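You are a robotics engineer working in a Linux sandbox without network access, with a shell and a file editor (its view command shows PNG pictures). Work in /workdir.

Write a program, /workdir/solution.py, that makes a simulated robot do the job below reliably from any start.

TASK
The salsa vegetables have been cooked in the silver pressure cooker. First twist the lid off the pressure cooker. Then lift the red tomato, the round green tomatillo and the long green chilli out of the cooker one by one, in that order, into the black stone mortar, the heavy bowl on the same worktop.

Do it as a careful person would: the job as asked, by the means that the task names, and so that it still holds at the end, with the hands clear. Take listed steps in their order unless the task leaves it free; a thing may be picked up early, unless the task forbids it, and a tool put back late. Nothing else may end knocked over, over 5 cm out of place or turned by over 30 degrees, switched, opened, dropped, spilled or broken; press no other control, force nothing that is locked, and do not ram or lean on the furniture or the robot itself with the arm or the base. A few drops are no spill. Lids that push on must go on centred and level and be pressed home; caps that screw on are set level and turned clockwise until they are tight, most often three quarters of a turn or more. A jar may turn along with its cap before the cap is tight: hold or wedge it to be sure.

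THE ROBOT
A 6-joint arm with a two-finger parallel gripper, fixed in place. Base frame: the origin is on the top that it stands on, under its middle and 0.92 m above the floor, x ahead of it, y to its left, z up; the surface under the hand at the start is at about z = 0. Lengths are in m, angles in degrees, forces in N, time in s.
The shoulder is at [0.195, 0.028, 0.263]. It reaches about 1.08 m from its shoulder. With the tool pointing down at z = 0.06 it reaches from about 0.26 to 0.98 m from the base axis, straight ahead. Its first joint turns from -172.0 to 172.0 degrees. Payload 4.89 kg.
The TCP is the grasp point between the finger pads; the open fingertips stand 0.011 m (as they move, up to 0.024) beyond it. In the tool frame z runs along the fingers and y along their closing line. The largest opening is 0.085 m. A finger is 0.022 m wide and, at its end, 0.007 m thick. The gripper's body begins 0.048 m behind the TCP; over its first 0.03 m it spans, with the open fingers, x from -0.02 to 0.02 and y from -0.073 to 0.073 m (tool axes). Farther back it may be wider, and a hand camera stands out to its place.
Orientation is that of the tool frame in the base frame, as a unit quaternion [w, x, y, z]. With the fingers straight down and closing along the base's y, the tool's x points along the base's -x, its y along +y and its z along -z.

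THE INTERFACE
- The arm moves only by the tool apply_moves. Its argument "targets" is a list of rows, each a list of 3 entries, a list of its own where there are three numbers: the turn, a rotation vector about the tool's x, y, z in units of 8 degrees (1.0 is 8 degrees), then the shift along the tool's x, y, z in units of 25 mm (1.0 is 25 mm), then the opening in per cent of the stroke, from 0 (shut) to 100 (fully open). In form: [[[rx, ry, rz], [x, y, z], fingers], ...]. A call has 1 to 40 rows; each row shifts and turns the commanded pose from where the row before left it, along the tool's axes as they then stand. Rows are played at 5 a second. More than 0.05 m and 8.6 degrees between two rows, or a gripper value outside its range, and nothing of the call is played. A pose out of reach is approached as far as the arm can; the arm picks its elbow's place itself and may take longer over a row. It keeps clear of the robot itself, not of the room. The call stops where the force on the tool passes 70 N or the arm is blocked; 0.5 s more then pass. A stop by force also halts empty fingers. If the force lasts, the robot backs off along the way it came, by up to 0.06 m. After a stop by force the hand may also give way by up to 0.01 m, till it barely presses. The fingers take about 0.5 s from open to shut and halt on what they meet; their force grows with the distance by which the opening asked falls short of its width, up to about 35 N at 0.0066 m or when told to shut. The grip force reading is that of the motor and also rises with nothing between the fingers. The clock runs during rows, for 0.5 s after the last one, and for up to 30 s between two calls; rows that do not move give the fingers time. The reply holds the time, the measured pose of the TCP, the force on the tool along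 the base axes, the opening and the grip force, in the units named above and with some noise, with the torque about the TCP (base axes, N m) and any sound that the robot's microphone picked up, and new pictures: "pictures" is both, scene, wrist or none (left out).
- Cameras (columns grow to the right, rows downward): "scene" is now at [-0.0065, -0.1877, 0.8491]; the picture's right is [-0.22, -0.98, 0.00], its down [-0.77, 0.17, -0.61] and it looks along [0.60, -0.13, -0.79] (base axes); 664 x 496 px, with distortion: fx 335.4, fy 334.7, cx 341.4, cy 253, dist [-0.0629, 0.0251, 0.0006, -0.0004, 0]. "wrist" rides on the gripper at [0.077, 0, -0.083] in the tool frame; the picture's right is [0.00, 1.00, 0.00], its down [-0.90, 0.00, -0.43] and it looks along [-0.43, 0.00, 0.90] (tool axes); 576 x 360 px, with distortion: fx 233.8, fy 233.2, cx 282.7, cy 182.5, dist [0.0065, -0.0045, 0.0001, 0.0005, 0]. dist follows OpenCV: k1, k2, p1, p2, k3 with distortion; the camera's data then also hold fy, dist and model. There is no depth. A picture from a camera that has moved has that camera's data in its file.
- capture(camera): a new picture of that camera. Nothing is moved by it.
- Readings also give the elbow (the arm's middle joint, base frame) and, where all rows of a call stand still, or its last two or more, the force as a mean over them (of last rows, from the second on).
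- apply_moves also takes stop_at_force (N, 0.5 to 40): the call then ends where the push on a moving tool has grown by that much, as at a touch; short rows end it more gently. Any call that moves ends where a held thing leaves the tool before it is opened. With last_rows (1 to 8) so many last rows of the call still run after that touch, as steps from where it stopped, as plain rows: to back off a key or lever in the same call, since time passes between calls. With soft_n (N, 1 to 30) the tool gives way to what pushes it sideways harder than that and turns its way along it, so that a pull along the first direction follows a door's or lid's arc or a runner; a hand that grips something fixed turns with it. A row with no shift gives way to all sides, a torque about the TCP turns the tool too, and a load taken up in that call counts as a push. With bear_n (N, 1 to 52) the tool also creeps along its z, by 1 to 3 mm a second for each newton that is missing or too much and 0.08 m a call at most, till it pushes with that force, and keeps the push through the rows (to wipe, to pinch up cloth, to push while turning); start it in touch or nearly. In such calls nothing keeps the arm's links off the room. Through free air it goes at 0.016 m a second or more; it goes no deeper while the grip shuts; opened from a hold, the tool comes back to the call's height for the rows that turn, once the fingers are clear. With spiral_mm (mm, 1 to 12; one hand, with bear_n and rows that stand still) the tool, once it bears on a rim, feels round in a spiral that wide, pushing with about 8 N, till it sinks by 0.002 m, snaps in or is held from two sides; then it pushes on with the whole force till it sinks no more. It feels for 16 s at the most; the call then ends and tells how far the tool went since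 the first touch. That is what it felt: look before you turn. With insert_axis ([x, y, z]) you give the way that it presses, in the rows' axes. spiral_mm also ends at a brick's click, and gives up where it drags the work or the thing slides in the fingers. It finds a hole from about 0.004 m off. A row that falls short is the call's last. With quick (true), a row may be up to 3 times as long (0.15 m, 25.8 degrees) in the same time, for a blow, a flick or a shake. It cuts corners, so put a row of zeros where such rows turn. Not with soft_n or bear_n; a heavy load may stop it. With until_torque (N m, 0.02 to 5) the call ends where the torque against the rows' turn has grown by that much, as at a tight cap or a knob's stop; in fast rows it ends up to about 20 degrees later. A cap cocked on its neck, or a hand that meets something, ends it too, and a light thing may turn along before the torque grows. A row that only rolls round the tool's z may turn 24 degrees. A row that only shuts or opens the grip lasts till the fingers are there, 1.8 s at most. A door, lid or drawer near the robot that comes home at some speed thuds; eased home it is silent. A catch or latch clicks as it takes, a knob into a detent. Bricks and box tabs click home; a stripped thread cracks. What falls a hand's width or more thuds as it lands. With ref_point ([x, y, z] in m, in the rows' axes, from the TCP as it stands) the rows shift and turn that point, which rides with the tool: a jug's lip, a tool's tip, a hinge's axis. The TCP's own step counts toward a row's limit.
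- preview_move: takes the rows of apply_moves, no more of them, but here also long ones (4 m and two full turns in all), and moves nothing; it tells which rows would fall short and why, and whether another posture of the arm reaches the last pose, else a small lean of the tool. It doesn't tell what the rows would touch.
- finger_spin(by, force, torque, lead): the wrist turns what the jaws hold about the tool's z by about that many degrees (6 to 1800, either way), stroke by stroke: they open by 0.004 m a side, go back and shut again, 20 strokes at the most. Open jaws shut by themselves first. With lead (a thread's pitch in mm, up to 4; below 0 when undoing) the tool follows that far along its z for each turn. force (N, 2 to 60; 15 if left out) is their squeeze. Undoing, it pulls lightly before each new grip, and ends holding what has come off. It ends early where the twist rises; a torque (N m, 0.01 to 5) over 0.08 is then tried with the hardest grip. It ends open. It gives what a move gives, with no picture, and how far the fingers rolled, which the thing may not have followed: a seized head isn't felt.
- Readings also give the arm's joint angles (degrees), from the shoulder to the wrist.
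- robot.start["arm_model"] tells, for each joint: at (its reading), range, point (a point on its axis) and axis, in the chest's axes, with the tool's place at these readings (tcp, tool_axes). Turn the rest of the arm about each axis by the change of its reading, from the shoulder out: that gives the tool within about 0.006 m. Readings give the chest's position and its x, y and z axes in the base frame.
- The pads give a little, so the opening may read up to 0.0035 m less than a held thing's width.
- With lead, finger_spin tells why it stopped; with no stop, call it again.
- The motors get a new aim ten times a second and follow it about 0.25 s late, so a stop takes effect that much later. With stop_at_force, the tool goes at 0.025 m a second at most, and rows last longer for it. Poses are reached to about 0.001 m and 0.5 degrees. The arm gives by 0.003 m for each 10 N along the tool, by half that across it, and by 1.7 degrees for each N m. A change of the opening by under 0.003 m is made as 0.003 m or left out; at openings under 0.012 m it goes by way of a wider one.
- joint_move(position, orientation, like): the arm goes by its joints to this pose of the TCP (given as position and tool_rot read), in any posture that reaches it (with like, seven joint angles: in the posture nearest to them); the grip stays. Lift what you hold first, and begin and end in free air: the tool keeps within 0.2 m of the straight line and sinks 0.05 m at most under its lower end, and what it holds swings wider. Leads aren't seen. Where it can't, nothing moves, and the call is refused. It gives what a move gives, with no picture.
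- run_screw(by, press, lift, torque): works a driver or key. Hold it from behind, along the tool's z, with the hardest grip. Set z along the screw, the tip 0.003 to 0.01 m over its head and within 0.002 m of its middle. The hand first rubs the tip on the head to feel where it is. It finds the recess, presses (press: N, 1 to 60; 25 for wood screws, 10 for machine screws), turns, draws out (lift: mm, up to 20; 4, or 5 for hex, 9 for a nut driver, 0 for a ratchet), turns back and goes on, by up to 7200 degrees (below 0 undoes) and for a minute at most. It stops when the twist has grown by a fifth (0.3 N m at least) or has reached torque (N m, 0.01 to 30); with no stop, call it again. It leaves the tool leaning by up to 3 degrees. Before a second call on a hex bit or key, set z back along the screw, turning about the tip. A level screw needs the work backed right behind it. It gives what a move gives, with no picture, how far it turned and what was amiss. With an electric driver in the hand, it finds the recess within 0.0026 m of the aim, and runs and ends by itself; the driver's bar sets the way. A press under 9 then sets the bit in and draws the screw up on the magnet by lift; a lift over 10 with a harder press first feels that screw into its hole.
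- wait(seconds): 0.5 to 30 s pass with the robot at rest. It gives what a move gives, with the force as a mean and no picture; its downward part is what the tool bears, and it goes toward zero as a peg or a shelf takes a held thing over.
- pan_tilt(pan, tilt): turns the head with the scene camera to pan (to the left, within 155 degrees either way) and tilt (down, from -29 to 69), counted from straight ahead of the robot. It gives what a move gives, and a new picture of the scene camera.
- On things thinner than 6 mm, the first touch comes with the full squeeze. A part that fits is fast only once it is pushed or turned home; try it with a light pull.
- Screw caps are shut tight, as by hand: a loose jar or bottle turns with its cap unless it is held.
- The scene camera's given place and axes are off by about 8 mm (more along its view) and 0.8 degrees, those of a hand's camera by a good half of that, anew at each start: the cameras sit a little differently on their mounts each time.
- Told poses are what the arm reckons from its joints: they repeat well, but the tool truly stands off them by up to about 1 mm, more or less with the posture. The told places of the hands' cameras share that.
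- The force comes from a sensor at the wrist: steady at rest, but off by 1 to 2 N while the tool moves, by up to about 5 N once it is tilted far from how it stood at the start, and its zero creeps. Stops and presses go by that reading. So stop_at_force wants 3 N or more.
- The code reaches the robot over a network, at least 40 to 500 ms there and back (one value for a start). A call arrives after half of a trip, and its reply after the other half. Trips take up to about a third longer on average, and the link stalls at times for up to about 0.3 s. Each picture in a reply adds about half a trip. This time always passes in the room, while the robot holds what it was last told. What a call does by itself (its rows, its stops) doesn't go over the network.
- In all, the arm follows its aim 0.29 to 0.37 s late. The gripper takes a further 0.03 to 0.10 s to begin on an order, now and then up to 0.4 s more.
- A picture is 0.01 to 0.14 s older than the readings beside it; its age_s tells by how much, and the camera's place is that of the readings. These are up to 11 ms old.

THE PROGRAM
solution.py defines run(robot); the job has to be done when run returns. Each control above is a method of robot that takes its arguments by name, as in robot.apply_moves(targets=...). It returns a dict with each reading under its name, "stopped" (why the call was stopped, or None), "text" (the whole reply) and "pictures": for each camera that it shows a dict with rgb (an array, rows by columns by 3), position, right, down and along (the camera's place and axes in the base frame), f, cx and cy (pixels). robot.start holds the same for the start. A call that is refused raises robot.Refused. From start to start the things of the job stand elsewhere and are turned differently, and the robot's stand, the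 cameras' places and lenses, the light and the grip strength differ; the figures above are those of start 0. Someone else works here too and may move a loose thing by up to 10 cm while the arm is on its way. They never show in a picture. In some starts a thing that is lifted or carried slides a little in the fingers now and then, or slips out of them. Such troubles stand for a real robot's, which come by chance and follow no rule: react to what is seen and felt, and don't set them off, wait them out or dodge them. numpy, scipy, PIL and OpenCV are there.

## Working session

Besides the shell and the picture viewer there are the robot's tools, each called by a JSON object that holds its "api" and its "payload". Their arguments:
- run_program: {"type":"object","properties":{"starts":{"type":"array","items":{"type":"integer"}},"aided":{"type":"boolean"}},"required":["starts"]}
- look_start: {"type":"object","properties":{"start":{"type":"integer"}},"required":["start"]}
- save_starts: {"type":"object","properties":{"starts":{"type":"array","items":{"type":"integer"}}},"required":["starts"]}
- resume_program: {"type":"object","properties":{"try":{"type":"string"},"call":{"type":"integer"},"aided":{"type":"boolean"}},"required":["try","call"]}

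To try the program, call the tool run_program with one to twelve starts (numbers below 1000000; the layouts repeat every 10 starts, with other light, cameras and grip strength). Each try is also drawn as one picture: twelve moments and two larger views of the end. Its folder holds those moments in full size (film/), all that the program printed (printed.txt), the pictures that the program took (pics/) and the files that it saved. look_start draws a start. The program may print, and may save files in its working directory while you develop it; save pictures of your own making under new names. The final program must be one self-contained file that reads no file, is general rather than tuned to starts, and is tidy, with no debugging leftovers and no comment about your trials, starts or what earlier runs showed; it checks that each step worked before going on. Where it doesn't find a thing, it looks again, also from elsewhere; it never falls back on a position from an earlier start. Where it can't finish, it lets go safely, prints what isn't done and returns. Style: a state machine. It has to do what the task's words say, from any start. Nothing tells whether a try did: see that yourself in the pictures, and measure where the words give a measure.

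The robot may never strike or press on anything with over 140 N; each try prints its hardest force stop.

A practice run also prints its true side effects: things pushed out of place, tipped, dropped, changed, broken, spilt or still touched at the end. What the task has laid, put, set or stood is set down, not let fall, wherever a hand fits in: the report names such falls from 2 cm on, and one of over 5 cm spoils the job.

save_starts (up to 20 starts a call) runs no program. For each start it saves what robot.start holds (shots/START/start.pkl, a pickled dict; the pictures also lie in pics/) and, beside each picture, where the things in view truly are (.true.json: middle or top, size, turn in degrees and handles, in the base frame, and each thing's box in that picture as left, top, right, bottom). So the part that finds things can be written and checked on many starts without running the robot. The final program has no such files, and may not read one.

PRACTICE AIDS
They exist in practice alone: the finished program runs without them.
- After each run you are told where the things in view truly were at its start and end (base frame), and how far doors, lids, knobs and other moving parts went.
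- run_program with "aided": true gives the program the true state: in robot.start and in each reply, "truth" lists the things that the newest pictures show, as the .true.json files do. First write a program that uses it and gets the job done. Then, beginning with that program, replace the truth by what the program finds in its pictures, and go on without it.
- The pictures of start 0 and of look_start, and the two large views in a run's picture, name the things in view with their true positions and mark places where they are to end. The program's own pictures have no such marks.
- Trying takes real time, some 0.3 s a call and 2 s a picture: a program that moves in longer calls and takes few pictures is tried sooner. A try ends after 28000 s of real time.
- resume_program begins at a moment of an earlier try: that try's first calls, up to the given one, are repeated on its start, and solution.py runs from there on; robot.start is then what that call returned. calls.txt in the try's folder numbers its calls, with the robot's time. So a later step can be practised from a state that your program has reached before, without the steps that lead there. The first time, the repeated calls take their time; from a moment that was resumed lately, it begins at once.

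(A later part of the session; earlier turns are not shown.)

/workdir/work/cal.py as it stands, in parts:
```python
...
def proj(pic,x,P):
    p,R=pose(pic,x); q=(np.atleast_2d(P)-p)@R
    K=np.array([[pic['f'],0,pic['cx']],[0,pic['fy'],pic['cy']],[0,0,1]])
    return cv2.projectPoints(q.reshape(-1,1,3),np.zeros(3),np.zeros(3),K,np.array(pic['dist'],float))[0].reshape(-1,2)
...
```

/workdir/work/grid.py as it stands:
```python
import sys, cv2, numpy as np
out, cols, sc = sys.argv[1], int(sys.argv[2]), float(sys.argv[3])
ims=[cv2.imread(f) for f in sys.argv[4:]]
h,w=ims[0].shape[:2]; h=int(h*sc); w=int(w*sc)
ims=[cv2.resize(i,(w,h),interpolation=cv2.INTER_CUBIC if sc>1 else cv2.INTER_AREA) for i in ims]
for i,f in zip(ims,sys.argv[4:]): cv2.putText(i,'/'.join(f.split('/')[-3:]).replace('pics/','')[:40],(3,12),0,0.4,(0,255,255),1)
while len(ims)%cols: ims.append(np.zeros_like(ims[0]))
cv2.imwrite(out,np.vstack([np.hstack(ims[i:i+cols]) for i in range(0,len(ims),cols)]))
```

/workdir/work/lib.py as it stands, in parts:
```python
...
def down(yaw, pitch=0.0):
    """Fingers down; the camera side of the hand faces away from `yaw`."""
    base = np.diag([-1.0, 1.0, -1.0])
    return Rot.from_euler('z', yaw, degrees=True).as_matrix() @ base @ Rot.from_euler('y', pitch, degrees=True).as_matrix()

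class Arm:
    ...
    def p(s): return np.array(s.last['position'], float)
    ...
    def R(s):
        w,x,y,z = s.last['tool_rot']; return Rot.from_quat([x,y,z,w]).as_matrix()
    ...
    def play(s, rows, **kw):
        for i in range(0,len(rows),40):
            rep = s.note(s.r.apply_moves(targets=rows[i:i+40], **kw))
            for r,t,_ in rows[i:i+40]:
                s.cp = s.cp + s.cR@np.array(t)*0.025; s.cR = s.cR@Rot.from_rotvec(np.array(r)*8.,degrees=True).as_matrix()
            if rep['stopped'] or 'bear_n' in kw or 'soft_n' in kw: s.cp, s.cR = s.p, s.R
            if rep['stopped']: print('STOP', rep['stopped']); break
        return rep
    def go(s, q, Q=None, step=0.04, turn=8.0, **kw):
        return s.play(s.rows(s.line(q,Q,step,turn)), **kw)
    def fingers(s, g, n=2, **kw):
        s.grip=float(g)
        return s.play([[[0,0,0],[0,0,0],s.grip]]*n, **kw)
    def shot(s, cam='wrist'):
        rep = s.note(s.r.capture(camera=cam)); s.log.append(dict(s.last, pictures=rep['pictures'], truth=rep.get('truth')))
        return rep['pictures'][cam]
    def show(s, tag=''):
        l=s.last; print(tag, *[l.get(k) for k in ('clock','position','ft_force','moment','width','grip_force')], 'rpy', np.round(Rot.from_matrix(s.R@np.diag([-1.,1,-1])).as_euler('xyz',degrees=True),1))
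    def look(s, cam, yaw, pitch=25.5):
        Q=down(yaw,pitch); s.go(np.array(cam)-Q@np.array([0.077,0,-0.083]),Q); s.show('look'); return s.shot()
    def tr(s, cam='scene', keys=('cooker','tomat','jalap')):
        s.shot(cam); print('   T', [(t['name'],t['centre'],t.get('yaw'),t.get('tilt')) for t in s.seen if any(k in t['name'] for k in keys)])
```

{"api": "resume_program", "payload": {"try": "011_start4", "call": 81, "aided": true}}

```text
start 4: the program ran to its end; ended at 174 s after 38 calls; force stops 0; side effects: pressure cooker/cap is still touched; picture: runs/012_start4/film.png
truly, at the start (base frame, m): pressure cooker middle [0.569, -0.456, 0.075], turned 45.0 degrees; lava stone mortar middle [0.828, 0.152, 0.05], turned 47.0 degrees; pressure cooker lid middle [0.565, -0.452, 0.178], turned 45.0 degrees
truly, at the end (base frame, m): pressure cooker middle [0.564, -0.465, 0.075], turned 50.0 degrees; lava stone mortar middle [0.828, 0.152, 0.05], turned 47.0 degrees; pressure cooker lid middle [0.571, -0.391, 0.179], turned 112.0 degrees; paper towel roll middle [0.945, -0.363, 0.143], turned 45.0 degrees
6 [0.4271, -0.3884, 0.1985] [-0.5, -0.9, 0.5] [0.1, -0.07, 0.05] 0.0 33.0 rpy [-0.1  0.1 69.8]
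STOP stopped in row 13: the force on the tool changed by as much as was asked; the commanded pose now lies on the row's line, as far along as the tool got
0.11 137.5 [0.4032, -0.3798, 0.1869] [-0.3, -0.2, 0.2] [0.01, -0.01, 0.03] 0.0 33.3 rpy [ 0.1 -0.2 69.8]
STOP stopped in row 8: the force on the tool changed by as much as was asked; the commanded pose now lies on the row's line, as far along as the tool got
 148.7 [0.5072, -0.4169, 0.1893] [-0.2, -0.4, 0.6] [0.02, -0.03, 0.03] 0.0853 0.5 rpy [ -0.1   0.2 -59.7]
 151.2 [0.5073, -0.4167, 0.1886] [-8.7, 12.2, 50.0] [0.21, 0.2, 0.02] 0.086 1.4 rpy [ -0.1  -0.2 -59.7]
   T [('pressure cooker', [0.564, -0.465, 0.075], 50.0, 0), ('pressure cooker lid', [0.572, -0.441, 0.178], 70.0, 0)]
5 153.8 [0.507, -0.417, 0.1887] [-8.8, 12.7, 49.6] [0.28, 0.12, -0.74] 0.086 1.8 rpy [ -0.   -0.4 -56.3]
10 155.8 [0.5072, -0.4169, 0.1889] [-9.4, 12.1, 50.0] [0.31, 0.08, -0.4] 0.086 1.7 rpy [ -0.1  -0.3 -50.6]
   T [('pressure cooker', [0.564, -0.465, 0.075], 50.0, 0), ('pressure cooker lid', [0.575, -0.431, 0.179], 79.0, 0)]
15 158.4 [0.507, -0.4171, 0.189] [-9.6, 12.0, 49.7] [0.35, 0.08, -0.23] 0.086 1.7 rpy [  0.1  -0.5 -45.5]
20 160.3 [0.5081, -0.4183, 0.1891] [-3.4, 6.9, 47.7] [0.47, -0.14, -0.85] 0.086 2.5 rpy [  0.3  -0.8 -41.4]
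   T [('pressure cooker', [0.564, -0.465, 0.075], 50.0, 0), ('pressure cooker lid', [0.576, -0.422, 0.179], 86.0, 0)]
25 162.6 [0.5099, -0.4196, 0.1886] [2.5, 2.2, 48.5] [0.83, -0.28, -1.01] 0.0867 4.1 rpy [  0.7  -0.9 -36.8]
30 164.6 [0.5098, -0.4195, 0.1885] [3.2, 3.8, 50.7] [0.63, -0.14, -1.19] 0.0867 4.3 rpy [  0.8  -1.  -32.3]
   T [('pressure cooker', [0.564, -0.465, 0.075], 50.0, 0), ('pressure cooker lid', [0.576, -0.415, 0.179], 92.0, 0)]
35 166.9 [0.51, -0.4191, 0.1885] [3.7, 3.9, 51.7] [0.9, -0.11, -1.26] 0.0867 4.6 rpy [  0.7  -1.  -27.3]
40 168.8 [0.5104, -0.4189, 0.1883] [5.2, 4.3, 49.1] [0.92, -0.06, -1.18] 0.0867 5.1 rpy [  0.7  -0.8 -21.9]
   T [('pressure cooker', [0.564, -0.465, 0.075], 50.0, 0), ('pressure cooker lid', [0.574, -0.403, 0.179], 102.0, 0)]
45 171.1 [0.5105, -0.4188, 0.1883] [6.0, 6.1, 52.2] [1.01, -0.01, -1.27] 0.0867 4.6 rpy [  0.8  -0.8 -17. ]
50 173.0 [0.5106, -0.4184, 0.1883] [6.0, 6.0, 49.5] [0.88, -0.08, -1.15] 0.0867 4.0 rpy [  0.8  -0.8 -12.1]
   T [('pressure cooker', [0.564, -0.465, 0.075], 50.0, 0), ('pressure cooker lid', [0.571, -0.392, 0.179], 112.0, 0)]
```

```bash
cd /workdir; d=$(ls -d runs/* | tail -1); cat $d/printed.txt | sed "s/'//g; s/pressure //g" | grep -v STOP| head -8
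```

```text
0.035 119.7 [0.4735, -0.4054, 0.204] [0.2, -0.8, 0.4] [0.09, 0.02, 0.02] 0.0 32.9 rpy [ 0.1  0.3 69.8]
0.06 125.0 [0.4501, -0.3968, 0.201] [-0.2, -0.7, 0.5] [0.03, -0.01, 0.03] 0.0 33.0 rpy [-0.1  0.1 70.3]
0.085 130.6 [0.4271, -0.3884, 0.1985] [-0.5, -0.9, 0.5] [0.1, -0.07, 0.05] 0.0 33.0 rpy [-0.1  0.1 69.8]
0.11 137.5 [0.4032, -0.3798, 0.1869] [-0.3, -0.2, 0.2] [0.01, -0.01, 0.03] 0.0 33.3 rpy [ 0.1 -0.2 69.8]
 148.7 [0.5072, -0.4169, 0.1893] [-0.2, -0.4, 0.6] [0.02, -0.03, 0.03] 0.0853 0.5 rpy [ -0.1   0.2 -59.7]
 151.2 [0.5073, -0.4167, 0.1886] [-8.7, 12.2, 50.0] [0.21, 0.2, 0.02] 0.086 1.4 rpy [ -0.1  -0.2 -59.7]
   T [(cooker, [0.564, -0.465, 0.075], 50.0, 0), (cooker lid, [0.572, -0.441, 0.178], 70.0, 0)]
5 153.8 [0.507, -0.417, 0.1887] [-8.8, 12.7, 49.6] [0.28, 0.12, -0.74] 0.086 1.8 rpy [ -0.   -0.4 -56.3]
```

```bash
cd /workdir; tail -18 runs/012_start4/calls.txt | tr '\n' ';'; cat > work/e9.py <<'E'
def run(robot):
    a=Arm(robot)
    c=np.array([0.5067,-0.4172,0])
    a.cp=a.cp-[0,0,0.015]
    a.go(c+[0,0,0.215],step=0.01); a.cp,a.cR=a.p,a.R
    a.go(c+[0,0,0.215],down(-30)); a.show(); a.tr()
    a.fingers(50); a.go(c+[0,0,0.207],step=0.01); a.fingers(0,4); a.show()
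    for k in range(1,7):
        a.go(c+[0,0,0.207+0.003*k],step=0.001); a.show(k)
    a.tr()
E
cat work/lib.py work/e9.py > solution.py
```

```text
102 151.2 s apply_moves;103 151.5 s capture;104 153.8 s apply_moves;105 155.8 s apply_moves;106 156.0 s capture;107 158.4 s apply_moves;108 160.3 s apply_moves;109 160.6 s capture;110 162.6 s apply_moves;111 164.6 s apply_moves;112 164.8 s capture;113 166.9 s apply_moves;114 168.8 s apply_moves;115 169.1 s capture;116 171.1 s apply_moves;117 173.0 s apply_moves;118 173.2 s capture;119 173.6 s capture;
```

{"api": "resume_program", "payload": {"try": "012_start4", "call": 118, "aided": true}}

```text
start 4: the program ran to its end; ended at 192 s after 13 calls; force stops 0; side effects: pressure cooker/cap is still touched; picture: runs/013_start4/film.png
truly, at the start (base frame, m): pressure cooker middle [0.569, -0.456, 0.075], turned 45.0 degrees; lava stone mortar middle [0.828, 0.152, 0.05], turned 47.0 degrees; pressure cooker lid middle [0.565, -0.452, 0.178], turned 45.0 degrees
truly, at the end (base frame, m): pressure cooker middle [0.564, -0.465, 0.075], turned 50.0 degrees; lava stone mortar middle [0.828, 0.152, 0.05], turned 47.0 degrees; jalapeno chilli middle [0.542, -0.447, 0.019], turned 50.0 degrees; pressure cooker lid middle [0.57, -0.391, 0.197], turned 112.0 degrees
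STOP stopped in row 5: the held thing left the tool; the commanded pose is now the measured one
 176.6 [0.5068, -0.4164, 0.2148] [-0.2, -0.5, -0.6] [0.06, -0.02, 0.01] 0.0853 0.0 rpy [ -0.1  -0.1 -30.3]
   T [('pressure cooker', [0.564, -0.465, 0.075], 50.0, 0), ('pressure cooker lid', [0.571, -0.39, 0.179], 112.0, 0)]
 181.6 [0.5069, -0.4167, 0.2076] [0.9, -0.5, 0.0] [-0.25, 0.12, 0.08] 0.0275 40.5 rpy [ -0.1  -0.1 -30.1]
1 183.3 [0.507, -0.4166, 0.2088] [0.5, -0.6, -6.0] [-0.07, 0.07, 0.02] 0.0275 41.3 rpy [ -0.2  -0.1 -30.1]
2 185.0 [0.5066, -0.4169, 0.2118] [0.0, -0.2, -6.0] [0.0, 0.09, 0.01] 0.0275 40.5 rpy [ -0.2  -0.1 -30.1]
3 186.7 [0.5065, -0.4166, 0.2148] [0.2, 0.0, -5.7] [-0.04, 0.12, 0.01] 0.0275 40.5 rpy [ -0.2  -0.1 -30.1]
4 188.5 [0.5066, -0.4171, 0.2198] [-0.2, -0.3, -6.1] [-0.01, 0.06, 0.01] 0.0275 40.9 rpy [ -0.2  -0.1 -30.1]
5 190.0 [0.5066, -0.4171, 0.2232] [-0.1, -0.2, -5.7] [-0.03, 0.09, 0.01] 0.0275 40.6 rpy [ -0.2  -0.1 -30.1]
6 191.7 [0.5064, -0.4171, 0.2259] [0.0, -0.1, -5.6] [-0.05, 0.11, 0.01] 0.0275 40.8 rpy [ -0.2  -0.1 -30.1]
   T [('pressure cooker', [0.564, -0.465, 0.075], 50.0, 0), ('jalapeno chilli', [0.542, -0.447, 0.019], 50.0, 0), ('pressure cooker lid', [0.57, -0.39, 0.197], 112.0, 0)]
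```

{"api": "resume_program", "payload": {"try": "012_start4", "call": 106, "aided": true}}

```text
start 4: the program ran to its end; ended at 175 s after 13 calls; force stops 0; side effects: pressure cooker/cap is still touched; picture: runs/014_start4/film.png
truly, at the start (base frame, m): pressure cooker middle [0.569, -0.456, 0.075], turned 45.0 degrees; lava stone mortar middle [0.828, 0.152, 0.05], turned 47.0 degrees; pressure cooker lid middle [0.565, -0.452, 0.178], turned 45.0 degrees
truly, at the end (base frame, m): pressure cooker middle [0.557, -0.461, 0.088], turned 49.0 degrees; lava stone mortar middle [0.828, 0.152, 0.05], turned 47.0 degrees; pressure cooker lid middle [0.574, -0.431, 0.193], turned 78.0 degrees; paper towel roll middle [0.945, -0.363, 0.143], turned 45.0 degrees
 159.6 [0.5072, -0.4171, 0.2151] [0.2, -0.5, 0.0] [0.08, 0.05, 0.01] 0.0853 0.0 rpy [  0.3   0.1 -30. ]
   T [('pressure cooker', [0.564, -0.465, 0.075], 50.0, 0), ('pressure cooker lid', [0.575, -0.43, 0.179], 79.0, 0)]
 164.7 [0.5074, -0.4172, 0.2071] [0.0, 0.9, -0.3] [-0.31, 0.13, 0.09] 0.0272 41.0 rpy [  0.3   0.1 -30. ]
1 166.4 [0.5074, -0.4172, 0.2071] [-0.5, -1.5, -8.0] [0.28, -0.18, -0.14] 0.0272 40.9 rpy [  0.3   0.1 -30. ]
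2 168.1 [0.5074, -0.4169, 0.2073] [0.6, -0.2, -17.3] [0.0, 0.03, 0.05] 0.0272 41.1 rpy [  0.3   0.2 -30. ]
3 169.8 [0.507, -0.4173, 0.2106] [0.2, -0.5, -19.4] [0.11, 0.12, 0.0] 0.0272 41.2 rpy [  0.1   0.4 -30.1]
4 171.5 [0.5068, -0.417, 0.2135] [-0.4, -0.2, -20.5] [0.14, 0.15, -0.01] 0.0272 40.9 rpy [  0.3   0.6 -30.1]
5 173.0 [0.507, -0.4174, 0.216] [-0.3, -0.3, -20.3] [0.14, 0.15, 0.01] 0.0272 40.8 rpy [  0.3   0.6 -30.1]
6 174.7 [0.5074, -0.4177, 0.2256] [0.0, -0.2, -20.5] [0.15, 0.21, 0.01] 0.0272 40.8 rpy [  0.3   0.6 -30.1]
   T [('pressure cooker', [0.557, -0.461, 0.088], 49.0, 4), ('pressure cooker lid', [0.574, -0.431, 0.193], 78.0, 4)]
```

{"api": "resume_program", "payload": {"try": "012_start4", "call": 109, "aided": true}}

```text
start 4: the program ran to its end; ended at 180 s after 13 calls; force stops 0; side effects: pressure cooker/cap is still touched; picture: runs/015_start4/film.png
truly, at the start (base frame, m): pressure cooker middle [0.569, -0.456, 0.075], turned 45.0 degrees; lava stone mortar middle [0.828, 0.152, 0.05], turned 47.0 degrees; pressure cooker lid middle [0.565, -0.452, 0.178], turned 45.0 degrees
truly, at the end (base frame, m): pressure cooker middle [0.564, -0.465, 0.075], turned 50.0 degrees; lava stone mortar middle [0.828, 0.152, 0.05], turned 47.0 degrees; jalapeno chilli middle [0.542, -0.447, 0.019], turned 50.0 degrees; pressure cooker lid middle [0.575, -0.42, 0.197], turned 87.0 degrees; paper towel roll middle [0.945, -0.363, 0.143], turned 45.0 degrees
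 164.0 [0.507, -0.4171, 0.2148] [0.0, -0.6, -0.5] [0.09, 0.02, -0.02] 0.0853 0.0 rpy [  0.2   0.2 -30. ]
   T [('pressure cooker', [0.564, -0.465, 0.075], 50.0, 0), ('pressure cooker lid', [0.576, -0.421, 0.179], 87.0, 0)]
 169.0 [0.5074, -0.4173, 0.2073] [0.2, -0.9, -0.3] [0.02, -0.1, -0.02] 0.028 41.1 rpy [  0.2   0.2 -30.1]
1 170.7 [0.5073, -0.4172, 0.2083] [0.8, -0.5, -4.7] [-0.04, 0.04, 0.02] 0.028 41.2 rpy [  0.2   0.3 -30.1]
2 172.4 [0.5063, -0.4172, 0.2115] [-0.4, -0.4, -5.8] [0.04, 0.05, 0.01] 0.028 41.1 rpy [  0.2   0.3 -30.1]
3 174.2 [0.5062, -0.4171, 0.2156] [-0.3, -0.4, -5.7] [0.08, 0.06, 0.01] 0.028 41.2 rpy [  0.2   0.3 -30.1]
4 175.9 [0.5061, -0.4171, 0.2192] [-0.1, -0.4, -6.1] [0.04, 0.08, 0.0] 0.028 40.9 rpy [  0.2   0.3 -30.1]
5 177.4 [0.507, -0.4168, 0.2226] [-0.4, 0.0, -6.1] [-0.02, 0.05, 0.01] 0.028 40.8 rpy [  0.2   0.3 -30.1]
6 179.1 [0.5066, -0.4167, 0.2257] [-0.2, -0.4, -6.6] [0.05, 0.09, -0.01] 0.028 40.8 rpy [  0.2   0.3 -30.1]
   T [('pressure cooker', [0.564, -0.465, 0.075], 50.0, 0), ('jalapeno chilli', [0.542, -0.447, 0.019], 50.0, 0), ('pressure cooker lid', [0.575, -0.42, 0.197], 87.0, 0)]
```

```bash
cd /workdir; cat > work/e10.py <<'E'
def run(robot):
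    a=Arm(robot)
    a.go([a.p[0],a.p[1],0.40]); a.look([0.53,-0.45,0.5],-45)
    t=a.truth['pressure cooker lid']['centre']
    c=np.array([t[0]-0.049,t[1]+0.049,0])
    a.go(c+[0,0,0.25],down(-90))
    a.go(c+[0,0,0.2]); a.go(c+[0,0,0.17],step=0.002,stop_at_force=4); a.show()
    a.play([[[0,0,0],[0,0,0],100]]*8,bear_n=52); a.show()
    T=[]
    for d in [2]*8+[4]*7:
        a.play([[[0,0,-1/8],[0,0,0],100]]*d,bear_n=52); T.append((round(Rot.from_matrix(a.R@np.diag([-1.,1,-1])).as_euler('xyz',degrees=True)[2].item()+90,1),a.last['moment'][2]))
        if a.last['stopped']: break
    print(T); a.show()
    a.go(c+[0,0,0.25],step=0.02)
    a.look(c+[0.05,-0.05,0.42],-45)
E
cat work/lib.py work/e10.py > solution.py
```

```text
(no output)
```

{"api": "run_program", "payload": {"starts": [4,0,1,5], "aided": true}}

```text
start 4: the program ran to its end; ended at 39 s after 25 calls; force stops 0; side effects: none; picture: runs/016_start4/film.png
truly, at the start (base frame, m): pressure cooker middle [0.569, -0.456, 0.075], turned 45.0 degrees; lava stone mortar middle [0.828, 0.152, 0.05], turned 47.0 degrees; pressure cooker lid middle [0.565, -0.452, 0.178], turned 45.0 degrees
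truly, at the end (base frame, m): pressure cooker middle [0.569, -0.456, 0.075], turned 45.0 degrees; lava stone mortar middle [0.828, 0.152, 0.05], turned 47.0 degrees; pressure cooker lid middle [0.566, -0.452, 0.178], turned 45.0 degrees; paper towel roll middle [0.945, -0.363, 0.143], turned 45.0 degrees
look 3.3 [0.5538, -0.4734, 0.3922] [0.6, 0.2, -1.2] [0.03, 0.14, 0.02] 0.0853 0.1 rpy [ -0.1  25.5 -45.2]
STOP stopped in row 9: the force on the tool changed by as much as was asked; the commanded pose now lies on the row's line, as far along as the tool got
 9.9 [0.5161, -0.4031, 0.1885] [0.2, -0.4, 0.5] [0.09, 0.06, 0.01] 0.0853 0.1 rpy [  0.1  -0.1 -90.2]
 12.5 [0.5164, -0.4031, 0.188] [-5.7, 11.9, 51.7] [0.37, 0.45, -0.04] 0.086 2.1 rpy [  0.   -0.5 -90.2]
[(-0.1, -1.06), (1.5, -1.4), (3.5, -1.44), (5.1, -1.56), (7.4, -1.43), (9.0, -1.52), (11.1, -1.6), (12.8, -1.6), (17.2, -1.52), (21.4, -1.4), (25.6, -1.4), (29.3, -1.33), (33.7, -1.3), (37.8, -1.17), (41.7, -1.21)]
 35.5 [0.5193, -0.4063, 0.1848] [3.3, 0.7, 49.9] [0.36, 0.08, -1.21] 0.088 2.5 rpy [  0.1  -0.7 -48.3]
STOP stopped in row 4: the held thing left the tool; the commanded pose is now the measured one
look 38.8 [0.5897, -0.4768, 0.312] [0.8, 0.2, -1.1] [0.02, 0.18, 0.05] 0.0853 0.0 rpy [ -0.   25.5 -44.9]

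start 0: the program ran to its end; ended at 43 s after 25 calls; force stops 0; side effects: none; picture: runs/016_start0/film.png
truly, at the start (base frame, m): pressure cooker middle [0.534, -0.491, 0.075], turned 45.0 degrees; lava stone mortar middle [0.793, 0.122, 0.05], turned -45.0 degrees; pressure cooker lid middle [0.53, -0.488, 0.178], turned 45.0 degrees
truly, at the end (base frame, m): pressure cooker middle [0.534, -0.491, 0.075], turned 45.0 degrees; lava stone mortar middle [0.793, 0.122, 0.05], turned -45.0 degrees; pressure cooker lid middle [0.53, -0.487, 0.178], turned 45.0 degrees; paper towel roll middle [0.91, -0.398, 0.143], turned 45.0 degrees
look 3.7 [0.5545, -0.4737, 0.3915] [0.1, -0.7, 0.5] [0.07, -0.01, -0.07] 0.0851 0.0 rpy [ -0.3  25.3 -44.8]
STOP stopped in row 8: the force on the tool changed by as much as was asked; the commanded pose now lies on the row's line, as far along as the tool got
 10.9 [0.4816, -0.4397, 0.188] [0.0, 0.2, 1.3] [0.0, 0.0, -0.01] 0.0851 0.0 rpy [ -0.2   0.  -90. ]
 13.6 [0.482, -0.4395, 0.1875] [-4.9, 12.4, 52.0] [0.3, 0.33, -0.06] 0.0861 2.3 rpy [ -0.2  -0.3 -90. ]
[(0.6, -0.81), (2.1, -1.0), (3.9, -1.21), (5.4, -1.24), (7.4, -1.41), (9.1, -1.49), (11.1, -1.52), (13.2, -1.53), (17.2, -1.5), (21.6, -1.36), (25.5, -1.32), (29.7, -1.31), (33.3, -1.33), (37.7, -1.29), (41.7, -1.26)]
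 38.6 [0.4846, -0.4423, 0.1845] [3.3, 3.5, 50.3] [0.33, 0.05, -1.26] 0.0878 1.5 rpy [  0.2  -0.7 -48.3]
STOP stopped in row 4: the held thing left the tool; the commanded pose is now the measured one
look 42.0 [0.5542, -0.5121, 0.3127] [0.5, -0.9, 0.5] [0.09, 0.06, -0.07] 0.0851 0.0 rpy [ -0.   25.4 -45. ]

start 1: the program ran to its end; ended at 34 s after 25 calls; force stops 0; side effects: none; picture: runs/016_start1/film.png
truly, at the start (base frame, m): pressure cooker middle [0.569, -0.527, 0.075], turned 45.0 degrees; lava stone mortar middle [0.808, 0.083, 0.05], turned 46.0 degrees; stone pestle middle [0.665, 0.17, 0.052], turned 45.0 degrees; tortilla press lid middle [0.921, -0.026, 0.143], turned to 112.0 degrees (shut 0.0, open 112.0); tongs middle [0.777, -0.091, 0.015], turned 135.0 degrees
truly, at the end (base frame, m): pressure cooker middle [0.569, -0.527, 0.075], turned 45.0 degrees; lava stone mortar middle [0.808, 0.083, 0.05], turned 46.0 degrees; pressure cooker lid middle [0.565, -0.523, 0.178], turned 45.0 degrees; paper towel roll middle [0.945, -0.433, 0.143], turned 45.0 degrees
truly, parts that move: tortilla press lid turns from 0 (shut) to 112 (open) degrees: 112 at the start, 112 to 112 on the way, 112 at the end
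look 4.2 [0.5543, -0.4743, 0.392] [-0.8, -0.2, 0.3] [0.03, -0.11, -0.03] 0.0851 0.1 rpy [  0.2  25.6 -44.9]
STOP stopped in row 9: the force on the tool changed by as much as was asked; the commanded pose now lies on the row's line, as far along as the tool got
 9.6 [0.5163, -0.474, 0.1882] [-1.0, 0.0, 1.1] [0.02, -0.12, 0.02] 0.0851 0.4 rpy [  0.    0.  -90.1]
 11.9 [0.5167, -0.4739, 0.1877] [-9.2, 13.0, 52.7] [0.3, 0.27, 0.0] 0.0861 2.4 rpy [ -0.1  -0.2 -90.2]
[(0.4, -0.88), (2.1, -1.09), (3.7, -1.24), (5.4, -1.37), (7.4, -1.48), (9.3, -1.53), (11.3, -1.52), (13.2, -1.54), (17.4, -1.47), (21.5, -1.39), (25.6, -1.33), (29.5, -1.36), (33.6, -1.36), (37.5, -1.33), (41.8, -1.28)]
 30.8 [0.5193, -0.4774, 0.1849] [3.6, 2.9, 51.0] [0.23, 0.22, -1.28] 0.088 1.6 rpy [  0.3  -0.7 -48.2]
STOP stopped in row 3: the held thing left the tool; the commanded pose is now the measured one
look 33.6 [0.5878, -0.5454, 0.3087] [-1.5, -0.1, 0.0] [0.04, -0.19, -0.05] 0.0851 0.1 rpy [ -0.2  24.4 -45.4]

start 5: the program ran to its end; ended at 36 s after 25 calls; force stops 0; side effects: none; picture: runs/016_start5/film.png
truly, at the start (base frame, m): pressure cooker middle [0.498, -0.456, 0.075], turned 45.0 degrees; lava stone mortar middle [0.757, 0.146, 0.05], turned 144.0 degrees; tortilla press lid middle [0.85, 0.044, 0.143], turned to 112.0 degrees (shut 0.0, open 112.0); tongs middle [0.707, -0.02, 0.015], turned 135.0 degrees; pressure cooker lid middle [0.495, -0.452, 0.178], turned 45.0 degrees
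truly, at the end (base frame, m): pressure cooker middle [0.499, -0.456, 0.075], turned 45.0 degrees; lava stone mortar middle [0.757, 0.146, 0.05], turned 144.0 degrees; pressure cooker lid middle [0.495, -0.452, 0.178], turned 45.0 degrees; paper towel roll middle [0.875, -0.363, 0.143], turned 45.0 degrees; steel bowl middle [0.901, -0.565, 0.082], turned 45.0 degrees
truly, parts that move: tortilla press lid turns from 0 (shut) to 112 (open) degrees: 112 at the start, 112 to 112 on the way, 112 at the end
look 3.9 [0.5546, -0.4738, 0.3915] [0.2, -1.1, 0.9] [0.09, -0.02, -0.04] 0.0853 0.2 rpy [  0.2  25.5 -44.9]
STOP stopped in row 8: the force on the tool changed by as much as was asked; the commanded pose now lies on the row's line, as far along as the tool got
 9.8 [0.4464, -0.4033, 0.1891] [0.4, -0.2, 1.1] [0.04, 0.05, 0.0] 0.0853 0.1 rpy [ -0.2   0.  -89.8]
 12.2 [0.4467, -0.4034, 0.1885] [-7.0, 12.6, 53.1] [0.26, 0.34, -0.04] 0.086 1.9 rpy [ -0.2  -0.3 -89.8]
[(0.5, -0.8), (2.3, -1.12), (3.8, -1.27), (5.4, -1.39), (7.5, -1.4), (9.3, -1.54), (11.2, -1.57), (13.1, -1.53), (17.2, -1.46), (21.6, -1.44), (25.3, -1.42), (29.6, -1.35), (33.5, -1.38), (37.7, -1.36), (41.7, -1.34)]
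 32.9 [0.4489, -0.4063, 0.1857] [2.7, 0.5, 50.4] [0.32, 0.09, -1.34] 0.0878 1.3 rpy [ -0.   -0.5 -48.3]
STOP stopped in row 4: the held thing left the tool; the commanded pose is now the measured one
look 35.9 [0.5206, -0.4762, 0.3121] [-0.1, -1.2, 0.7] [0.11, -0.07, -0.06] 0.0853 0.1 rpy [  0.   25.4 -44.8]
```

```bash
cd /workdir; cat > work/e11.py <<'E'
def run(robot):
    a=Arm(robot)
    s=robot.start['pictures']['scene']
    P=s['position']+0.55*s['along']
    a.go([a.p[0],a.p[1],0.5]); a.go([0.55,0.1,0.55])
    # hand broadside to the scene camera, then camera side towards it
    for name,(x,z) in dict(side=(s['right'],s['down']),front=(-s['along'],s['down'])).items():
        Q=np.array([x,np.cross(z,x),z]).T
        Q=Rot.from_matrix(Q).as_matrix()
        a.go(P+0.06*s['down'],Q); a.show(name); a.shot('scene')
        a.fingers(0,4); a.shot('scene'); a.fingers(100,4)
    pickle.dump(a.log,open('log.pkl','wb'))
E
cat work/lib.py work/e11.py > solution.py
```

```text
(no output)
```

{"api": "run_program", "payload": {"starts": [4]}}

```text
start 4: the program ran to its end; ended at 22 s after 12 calls; force stops 0; side effects: none; picture: runs/017_start4/film.png
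truly, at the start (base frame, m): pressure cooker middle [0.569, -0.456, 0.075], turned 45.0 degrees; lava stone mortar middle [0.828, 0.152, 0.05], turned 47.0 degrees; pressure cooker lid middle [0.565, -0.452, 0.178], turned 45.0 degrees
truly, at the end (base frame, m): pressure cooker middle [0.569, -0.456, 0.075], turned 45.0 degrees; lava stone mortar middle [0.828, 0.152, 0.05], turned 47.0 degrees
side 8.0 [0.5019, 0.4653, 0.7026] [1.5, -0.2, -0.4] [0.13, 0.11, 0.14] 0.0853 0.1 rpy [47.   0.1  9.6]
front 16.6 [0.5023, 0.4653, 0.703] [1.2, 0.3, -0.5] [0.04, 0.1, 0.16] 0.0853 0.1 rpy [  0.   47.2 -80.6]
```

```bash
cd /workdir; d=$(ls -d runs/* | tail -1); cat > work/ov2.py <<E
import sys; sys.path.insert(0,'work')
from cal import *
log=pickle.load(open('$d/log.pkl','rb'))
out=[];S=2
for l in log:
    p=l['pictures']['scene']; w,a,b,c=l['tool_rot']; R=Rot.from_quat([a,b,c,w]).as_matrix(); T=np.array(l['position'])
    im=cv2.resize(p['rgb'],None,fx=S,fy=S,interpolation=cv2.INTER_CUBIC); im=(255*(im/255.)**0.55).astype(np.uint8)
    side=len(out)<2
    def pt(u,z): return tuple(np.round(proj(p,np.zeros(6),T+R@np.array([u,0,z] if side else [0.077,u,z]))[0]*S).astype(int).tolist())
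    for u in np.arange(-0.06,0.121,0.02) if side else np.arange(-0.08,0.081,0.02):
        for z in np.arange(-0.2,0.021,0.02):
            cv2.circle(im,pt(u,z),2 if abs(u)>1e-6 and abs(z)>1e-6 else 3,(255,0,0) if abs(u)>1e-6 and abs(z)>1e-6 else (0,255,0),-1)
    c=pt(0,-0.08); x0=max(0,c[0]-330); y0=max(0,c[1]-340)
    out.append(cv2.resize(im[y0:y0+640,x0:x0+700],(700,640)))
cv2.imwrite('work/g.png',np.vstack([np.hstack(out[:2]),np.hstack(out[2:])])[:,:,::-1])
E
python3 work/ov2.py
```

```text
(no output)
```

View /workdir/work/g.png

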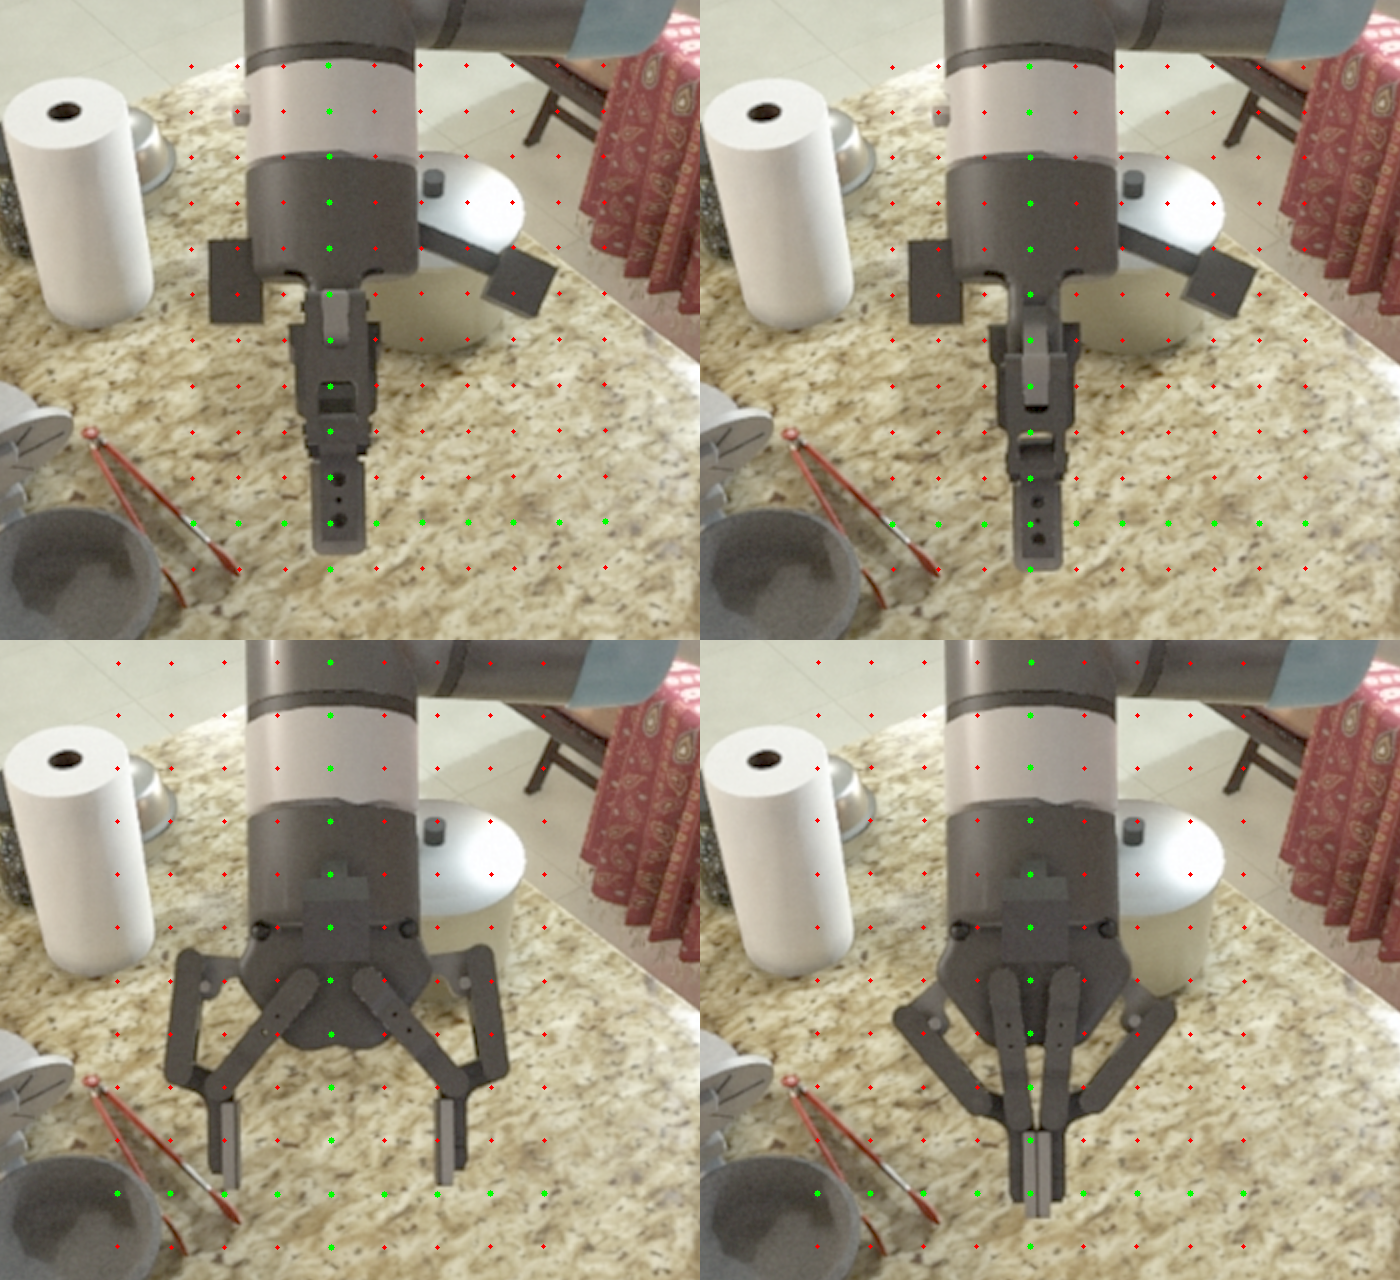

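```bash
cd /workdir; cat > work/e12.py <<'E'
def lidpose(a):
    t=a.truth['pressure cooker lid']; h=t['yaw']-90
    return np.array([t['centre'][0]-0.0695*np.cos(np.radians(h)),t['centre'][1]-0.0695*np.sin(np.radians(h)),0]),h
def run(robot):
    a=Arm(robot)
    a.go([a.p[0],a.p[1],0.40]); a.look([0.55,-0.15,0.6],0); a.look([0.53,-0.45,0.5],-45)
    c,h=lidpose(a)
    a.look(c+[-0.12,-0.05,0.45],0,0)
    def at(ang,z,phi,back=0,r=0.145):
        Q=down(ang)@Rot.from_euler('x',phi,degrees=True).as_matrix()
        return c+[r*np.cos(np.radians(ang)),r*np.sin(np.radians(ang)),z]-Q[:,2]*back, Q
    a.go(*at(h,0.148,45,0.12))
    a.go(*at(h,0.148,45,0.04))
    a.go(*at(h,0.148,45,-0.002),step=0.005,stop_at_force=8); a.show()
    W=[]
    for g in range(72,30,-4):
        a.fingers(g,1); W.append((g,a.last['width'],a.last['grip_force']))
    print(W); a.show()
    a.fingers(85,3)
    a.go(*at(h,0.148,45,0.12),step=0.02)
    a.look(c+[0.03,-0.03,0.45],-45)
    a.tr('wrist',('cooker',))
    c,h=lidpose(a)
    a.grip=100.
    a.go(c+[0,0,0.25],down(h-20))
    a.go(c+[0,0,0.2]); a.go(c+[0,0,0.17],step=0.002,stop_at_force=4)
    a.play([[[0,0,0],[0,0,0],100]]*8,bear_n=52)
    T=[]
    for d in [2]*4+[4]*6:
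        a.play([[[0,0,-1/8],[0,0,0],100]]*d,bear_n=52); T.append((round(Rot.from_matrix(a.R@np.diag([-1.,1,-1])).as_euler('xyz',degrees=True)[2].item()+20-h,1),a.last['moment'][2]))
    print(T)
    a.go(a.cp+[0,0,0.03],step=0.01); a.go(c+[0,0,0.26])
    a.look(c+[0.03,-0.03,0.45],-45)
    a.tr('wrist',('cooker',))
    c,h=lidpose(a)
    a.grip=60.
    a.go(c+[0,0,0.25],down(h)); a.go(c+[0,0,0.207],step=0.01); a.fingers(0,4)
    a.go(c+[0,0,0.217],step=0.002); a.show('lift')
    if a.last['ft_force'][2]<-10: a.go(c+[0,0,0.207],step=0.002); a.fingers(60); return
    a.go(c+[0,0,0.27],step=0.01); a.shot()
    s=c+[-0.08,0.30,0]
    a.go(s+[0,0,0.27],step=0.03); a.go(s+[0,0,0.08],step=0.02); a.show()
    a.go(s+[0,0,0.04],step=0.002,stop_at_force=4); a.show('down')
    a.fingers(70,3); a.go(s+[0,0,0.25])
    a.look(c+[0,0,0.40],-45); a.look(c+[0,0,0.30],-45); a.look(c+[0.03,0.03,0.30],45);a.look(c+[-0.03,-0.03,0.30],45)
    for l in a.log[-3:-2]: print(c,[t for t in l['truth'] if 'toma' in t['name'] or 'jal' in t['name']])
    a.look([0.75,0.1,0.45],0)
    pickle.dump(a.log,open('log.pkl','wb'))
E
sed -i "s/a.show('look'); //; s/s.show('look'); //; s/print('STOP', rep\['stopped'\])/print('STOP', rep['stopped'][:60])/" work/lib.py; cat work/lib.py work/e12.py > solution.py
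```

```text
(no output)
```

{"api": "run_program", "payload": {"starts": [0,1], "aided": true}}

```text
start 0: the program ran to its end; ended at 143 s after 66 calls; force stops 0; side effects: none; picture: runs/018_start0/film.png
truly, at the start (base frame, m): pressure cooker middle [0.534, -0.491, 0.075], turned 45.0 degrees; lava stone mortar middle [0.793, 0.122, 0.05], turned -45.0 degrees; pressure cooker lid middle [0.53, -0.488, 0.178], turned 45.0 degrees
truly, at the end (base frame, m): pressure cooker middle [0.521, -0.502, 0.075], turned 39.0 degrees; lava stone mortar middle [0.793, 0.122, 0.05], turned -45.0 degrees; tomatillo middle [0.477, -0.447, 0.026], turned 39.0 degrees; jalapeno chilli middle [0.503, -0.479, 0.019], turned 39.0 degrees; tortilla press lid middle [0.885, 0.009, 0.143], turned to 112.0 degrees (shut 0.0, open 112.0); stone pestle middle [0.629, 0.205, 0.052], turned 45.0 degrees; tongs middle [0.742, -0.056, 0.015], turned 135.0 degrees; serrano chilli middle [0.941, 0.191, 0.008], turned 61.0 degrees; serrano chilli middle [0.964, 0.167, 0.008], turned 53.0 degrees; tortilla press middle [0.979, -0.088, 0.025], turned 45.0 degrees; clay casserole middle [0.689, 0.392, 0.022], turned 135.0 degrees
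truly, parts that move: tortilla press lid turns from 0 (shut) to 112 (open) degrees: 112 at the start, 112 to 112 on the way, 112 at the end
 19.6 [0.5829, -0.5434, 0.1464] [-0.2, -1.8, 0.1] [0.11, -0.06, -0.22] 0.0851 0.0 rpy [-45.1   0.1 -44.8]
[(72, 0.0612, 0.8), (68, 0.0609, 7.2), (64, 0.0609, 20.6), (60, 0.0584, 22.0), (56, 0.0556, 18.9), (52, 0.0455, 2.0), (48, 0.0448, 12.1), (44, 0.0403, 5.6), (40, 0.0388, 11.4), (36, 0.0347, 14.8), (32, 0.0343, 26.9)]
 57.5 [0.5821, -0.5437, 0.1465] [-1.7, -3.7, -0.4] [0.62, -0.77, 0.49] 0.0343 26.9 rpy [-44.3  -0.  -44.4]
   T [('pressure cooker', [0.521, -0.502, 0.075], 39.0, 0), ('pressure cooker lid', [0.529, -0.485, 0.178], 53.0, 0)]
STOP stopped in row 8: the force on the tool changed by as much a
[(1.5, -0.46), (2.7, -0.82), (3.8, -1.13), (5.6, -1.23), (10.3, -1.0), (14.8, -0.68), (19.2, -0.46), (23.0, -0.43), (26.6, -0.88), (29.7, -1.21)]
STOP stopped in row 3: the held thing left the tool; the commande
   T [('pressure cooker', [0.521, -0.502, 0.075], 39.0, 0), ('pressure cooker lid', [0.542, -0.457, 0.179], 79.0, 0)]
lift 107.4 [0.4737, -0.4439, 0.2169] [-0.3, 0.2, -5.4] [-0.03, 0.04, -0.01] 0.028 34.7 rpy [  0.1   0.1 -11. ]
 116.7 [0.394, -0.1436, 0.0796] [-0.5, 0.5, -5.0] [-0.04, 0.02, 0.01] 0.028 34.3 rpy [  0.1   0.1 -11. ]
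STOP stopped in row 15: the force on the tool changed by as much 
down 120.7 [0.394, -0.1436, 0.0563] [-0.2, 0.4, -4.4] [-0.04, 0.05, 0.0] 0.028 34.8 rpy [  0.1   0.1 -11. ]
[ 0.47377691 -0.44373877  0.        ] [{'name': 'plum tomato', 'centre': [0.446, -0.408, 0.029], 'size': [0.072, 0.048, 0.046], 'yaw': 39.0, 'tilt': 0, 'foot_top_z': [0.006, 0.052]}, {'name': 'tomatillo', 'centre': [0.477, -0.447, 0.026], 'size': [0.046, 0.046, 0.04], 'yaw': 39.0, 'tilt': 0, 'foot_top_z': [0.006, 0.046]}, {'name': 'jalapeno chilli', 'centre': [0.503, -0.479, 0.019], 'size': [0.075, 0.032, 0.025], 'yaw': 39.0, 'tilt': 0, 'foot_top_z': [0.006, 0.031]}]

start 1: the program ran to its end; ended at 111 s after 51 calls; force stops 0; side effects: none; picture: runs/018_start1/film.png
truly, at the start (base frame, m): pressure cooker middle [0.569, -0.527, 0.075], turned 45.0 degrees; lava stone mortar middle [0.808, 0.083, 0.05], turned 46.0 degrees; stone pestle middle [0.665, 0.17, 0.052], turned 45.0 degrees; tortilla press lid middle [0.921, -0.026, 0.143], turned to 112.0 degrees (shut 0.0, open 112.0); tongs middle [0.777, -0.091, 0.015], turned 135.0 degrees
truly, at the end (base frame, m): pressure cooker middle [0.566, -0.529, 0.075], turned 44.0 degrees; pressure cooker lid middle [0.567, -0.521, 0.178], turned 49.0 degrees; paper towel roll middle [0.945, -0.433, 0.143], turned 45.0 degrees
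truly, parts that move: tortilla press lid turns from 0 (shut) to 112 (open) degrees: 112 at the start, 112 to 112 on the way, 112 at the end
 16.7 [0.6175, -0.5774, 0.146] [0.1, 0.6, 1.0] [0.01, -0.05, 0.03] 0.0851 0.1 rpy [-44.8  -0.2 -44.7]
[(72, 0.0612, 0.3), (68, 0.0608, 6.8), (64, 0.0604, 18.5), (60, 0.0593, 22.5), (56, 0.0593, 22.1), (52, 0.0593, 21.4), (48, 0.0593, 22.2), (44, 0.0593, 21.9), (40, 0.0593, 22.1), (36, 0.0593, 21.5), (32, 0.0593, 21.4)]
 69.5 [0.6181, -0.5772, 0.1448] [0.9, 1.3, -4.3] [0.35, -0.34, 0.09] 0.0593 21.4 rpy [-44.3   0.2 -44.8]
   T [('pressure cooker', [0.566, -0.529, 0.075], 44.0, 0), ('pressure cooker lid', [0.567, -0.52, 0.178], 49.0, 0)]
STOP stopped in row 8: the force on the tool changed by as much a
[(0.6, -0.82), (2.4, -0.91), (4.0, -1.12), (5.3, -1.37), (9.4, -1.46), (13.1, -1.6), (17.2, -1.49), (21.4, -1.46), (25.3, -1.44), (29.5, -1.41)]
STOP stopped in row 3: the held thing left the tool; the commande
   T [('pressure cooker', [0.566, -0.529, 0.075], 44.0, 0), ('pressure cooker lid', [0.567, -0.52, 0.178], 49.0, 0)]
lift 107.7 [0.5145, -0.4742, 0.2108] [0.1, -0.5, -18.9] [0.1, 0.02, 0.0] 0.0279 31.4 rpy [ -0.1   0.2 -40.9]
```

```bash
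cd /workdir; for d in $(ls -d runs/* | tail -2); do head -9 $d/printed.txt | sed "s/'//g; s/pressure //g" | grep -v STOP; done;  python3 work/grid.py work/g.png 3 1.0 $(for d in $(ls -d runs/* | tail -2); do ls $d/pics/*wrist.png | tail -5 | head -3; done)
```

```text
 19.6 [0.5829, -0.5434, 0.1464] [-0.2, -1.8, 0.1] [0.11, -0.06, -0.22] 0.0851 0.0 rpy [-45.1   0.1 -44.8]
[(72, 0.0612, 0.8), (68, 0.0609, 7.2), (64, 0.0609, 20.6), (60, 0.0584, 22.0), (56, 0.0556, 18.9), (52, 0.0455, 2.0), (48, 0.0448, 12.1), (44, 0.0403, 5.6), (40, 0.0388, 11.4), (36, 0.0347, 14.8), (32, 0.0343, 26.9)]
 57.5 [0.5821, -0.5437, 0.1465] [-1.7, -3.7, -0.4] [0.62, -0.77, 0.49] 0.0343 26.9 rpy [-44.3  -0.  -44.4]
   T [(cooker, [0.521, -0.502, 0.075], 39.0, 0), (cooker lid, [0.529, -0.485, 0.178], 53.0, 0)]
[(1.5, -0.46), (2.7, -0.82), (3.8, -1.13), (5.6, -1.23), (10.3, -1.0), (14.8, -0.68), (19.2, -0.46), (23.0, -0.43), (26.6, -0.88), (29.7, -1.21)]
   T [(cooker, [0.521, -0.502, 0.075], 39.0, 0), (cooker lid, [0.542, -0.457, 0.179], 79.0, 0)]
lift 107.4 [0.4737, -0.4439, 0.2169] [-0.3, 0.2, -5.4] [-0.03, 0.04, -0.01] 0.028 34.7 rpy [  0.1   0.1 -11. ]
 16.7 [0.6175, -0.5774, 0.146] [0.1, 0.6, 1.0] [0.01, -0.05, 0.03] 0.0851 0.1 rpy [-44.8  -0.2 -44.7]
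[(72, 0.0612, 0.3), (68, 0.0608, 6.8), (64, 0.0604, 18.5), (60, 0.0593, 22.5), (56, 0.0593, 22.1), (52, 0.0593, 21.4), (48, 0.0593, 22.2), (44, 0.0593, 21.9), (40, 0.0593, 22.1), (36, 0.0593, 21.5), (32, 0.0593, 21.4)]
 69.5 [0.6181, -0.5772, 0.1448] [0.9, 1.3, -4.3] [0.35, -0.34, 0.09] 0.0593 21.4 rpy [-44.3   0.2 -44.8]
   T [(cooker, [0.566, -0.529, 0.075], 44.0, 0), (cooker lid, [0.567, -0.52, 0.178], 49.0, 0)]
[(0.6, -0.82), (2.4, -0.91), (4.0, -1.12), (5.3, -1.37), (9.4, -1.46), (13.1, -1.6), (17.2, -1.49), (21.4, -1.46), (25.3, -1.44), (29.5, -1.41)]
   T [(cooker, [0.566, -0.529, 0.075], 44.0, 0), (cooker lid, [0.567, -0.52, 0.178], 49.0, 0)]
lift 107.7 [0.5145, -0.4742, 0.2108] [0.1, -0.5, -18.9] [0.1, 0.02, 0.0] 0.0279 31.4 rpy [ -0.1   0.2 -40.9]
```

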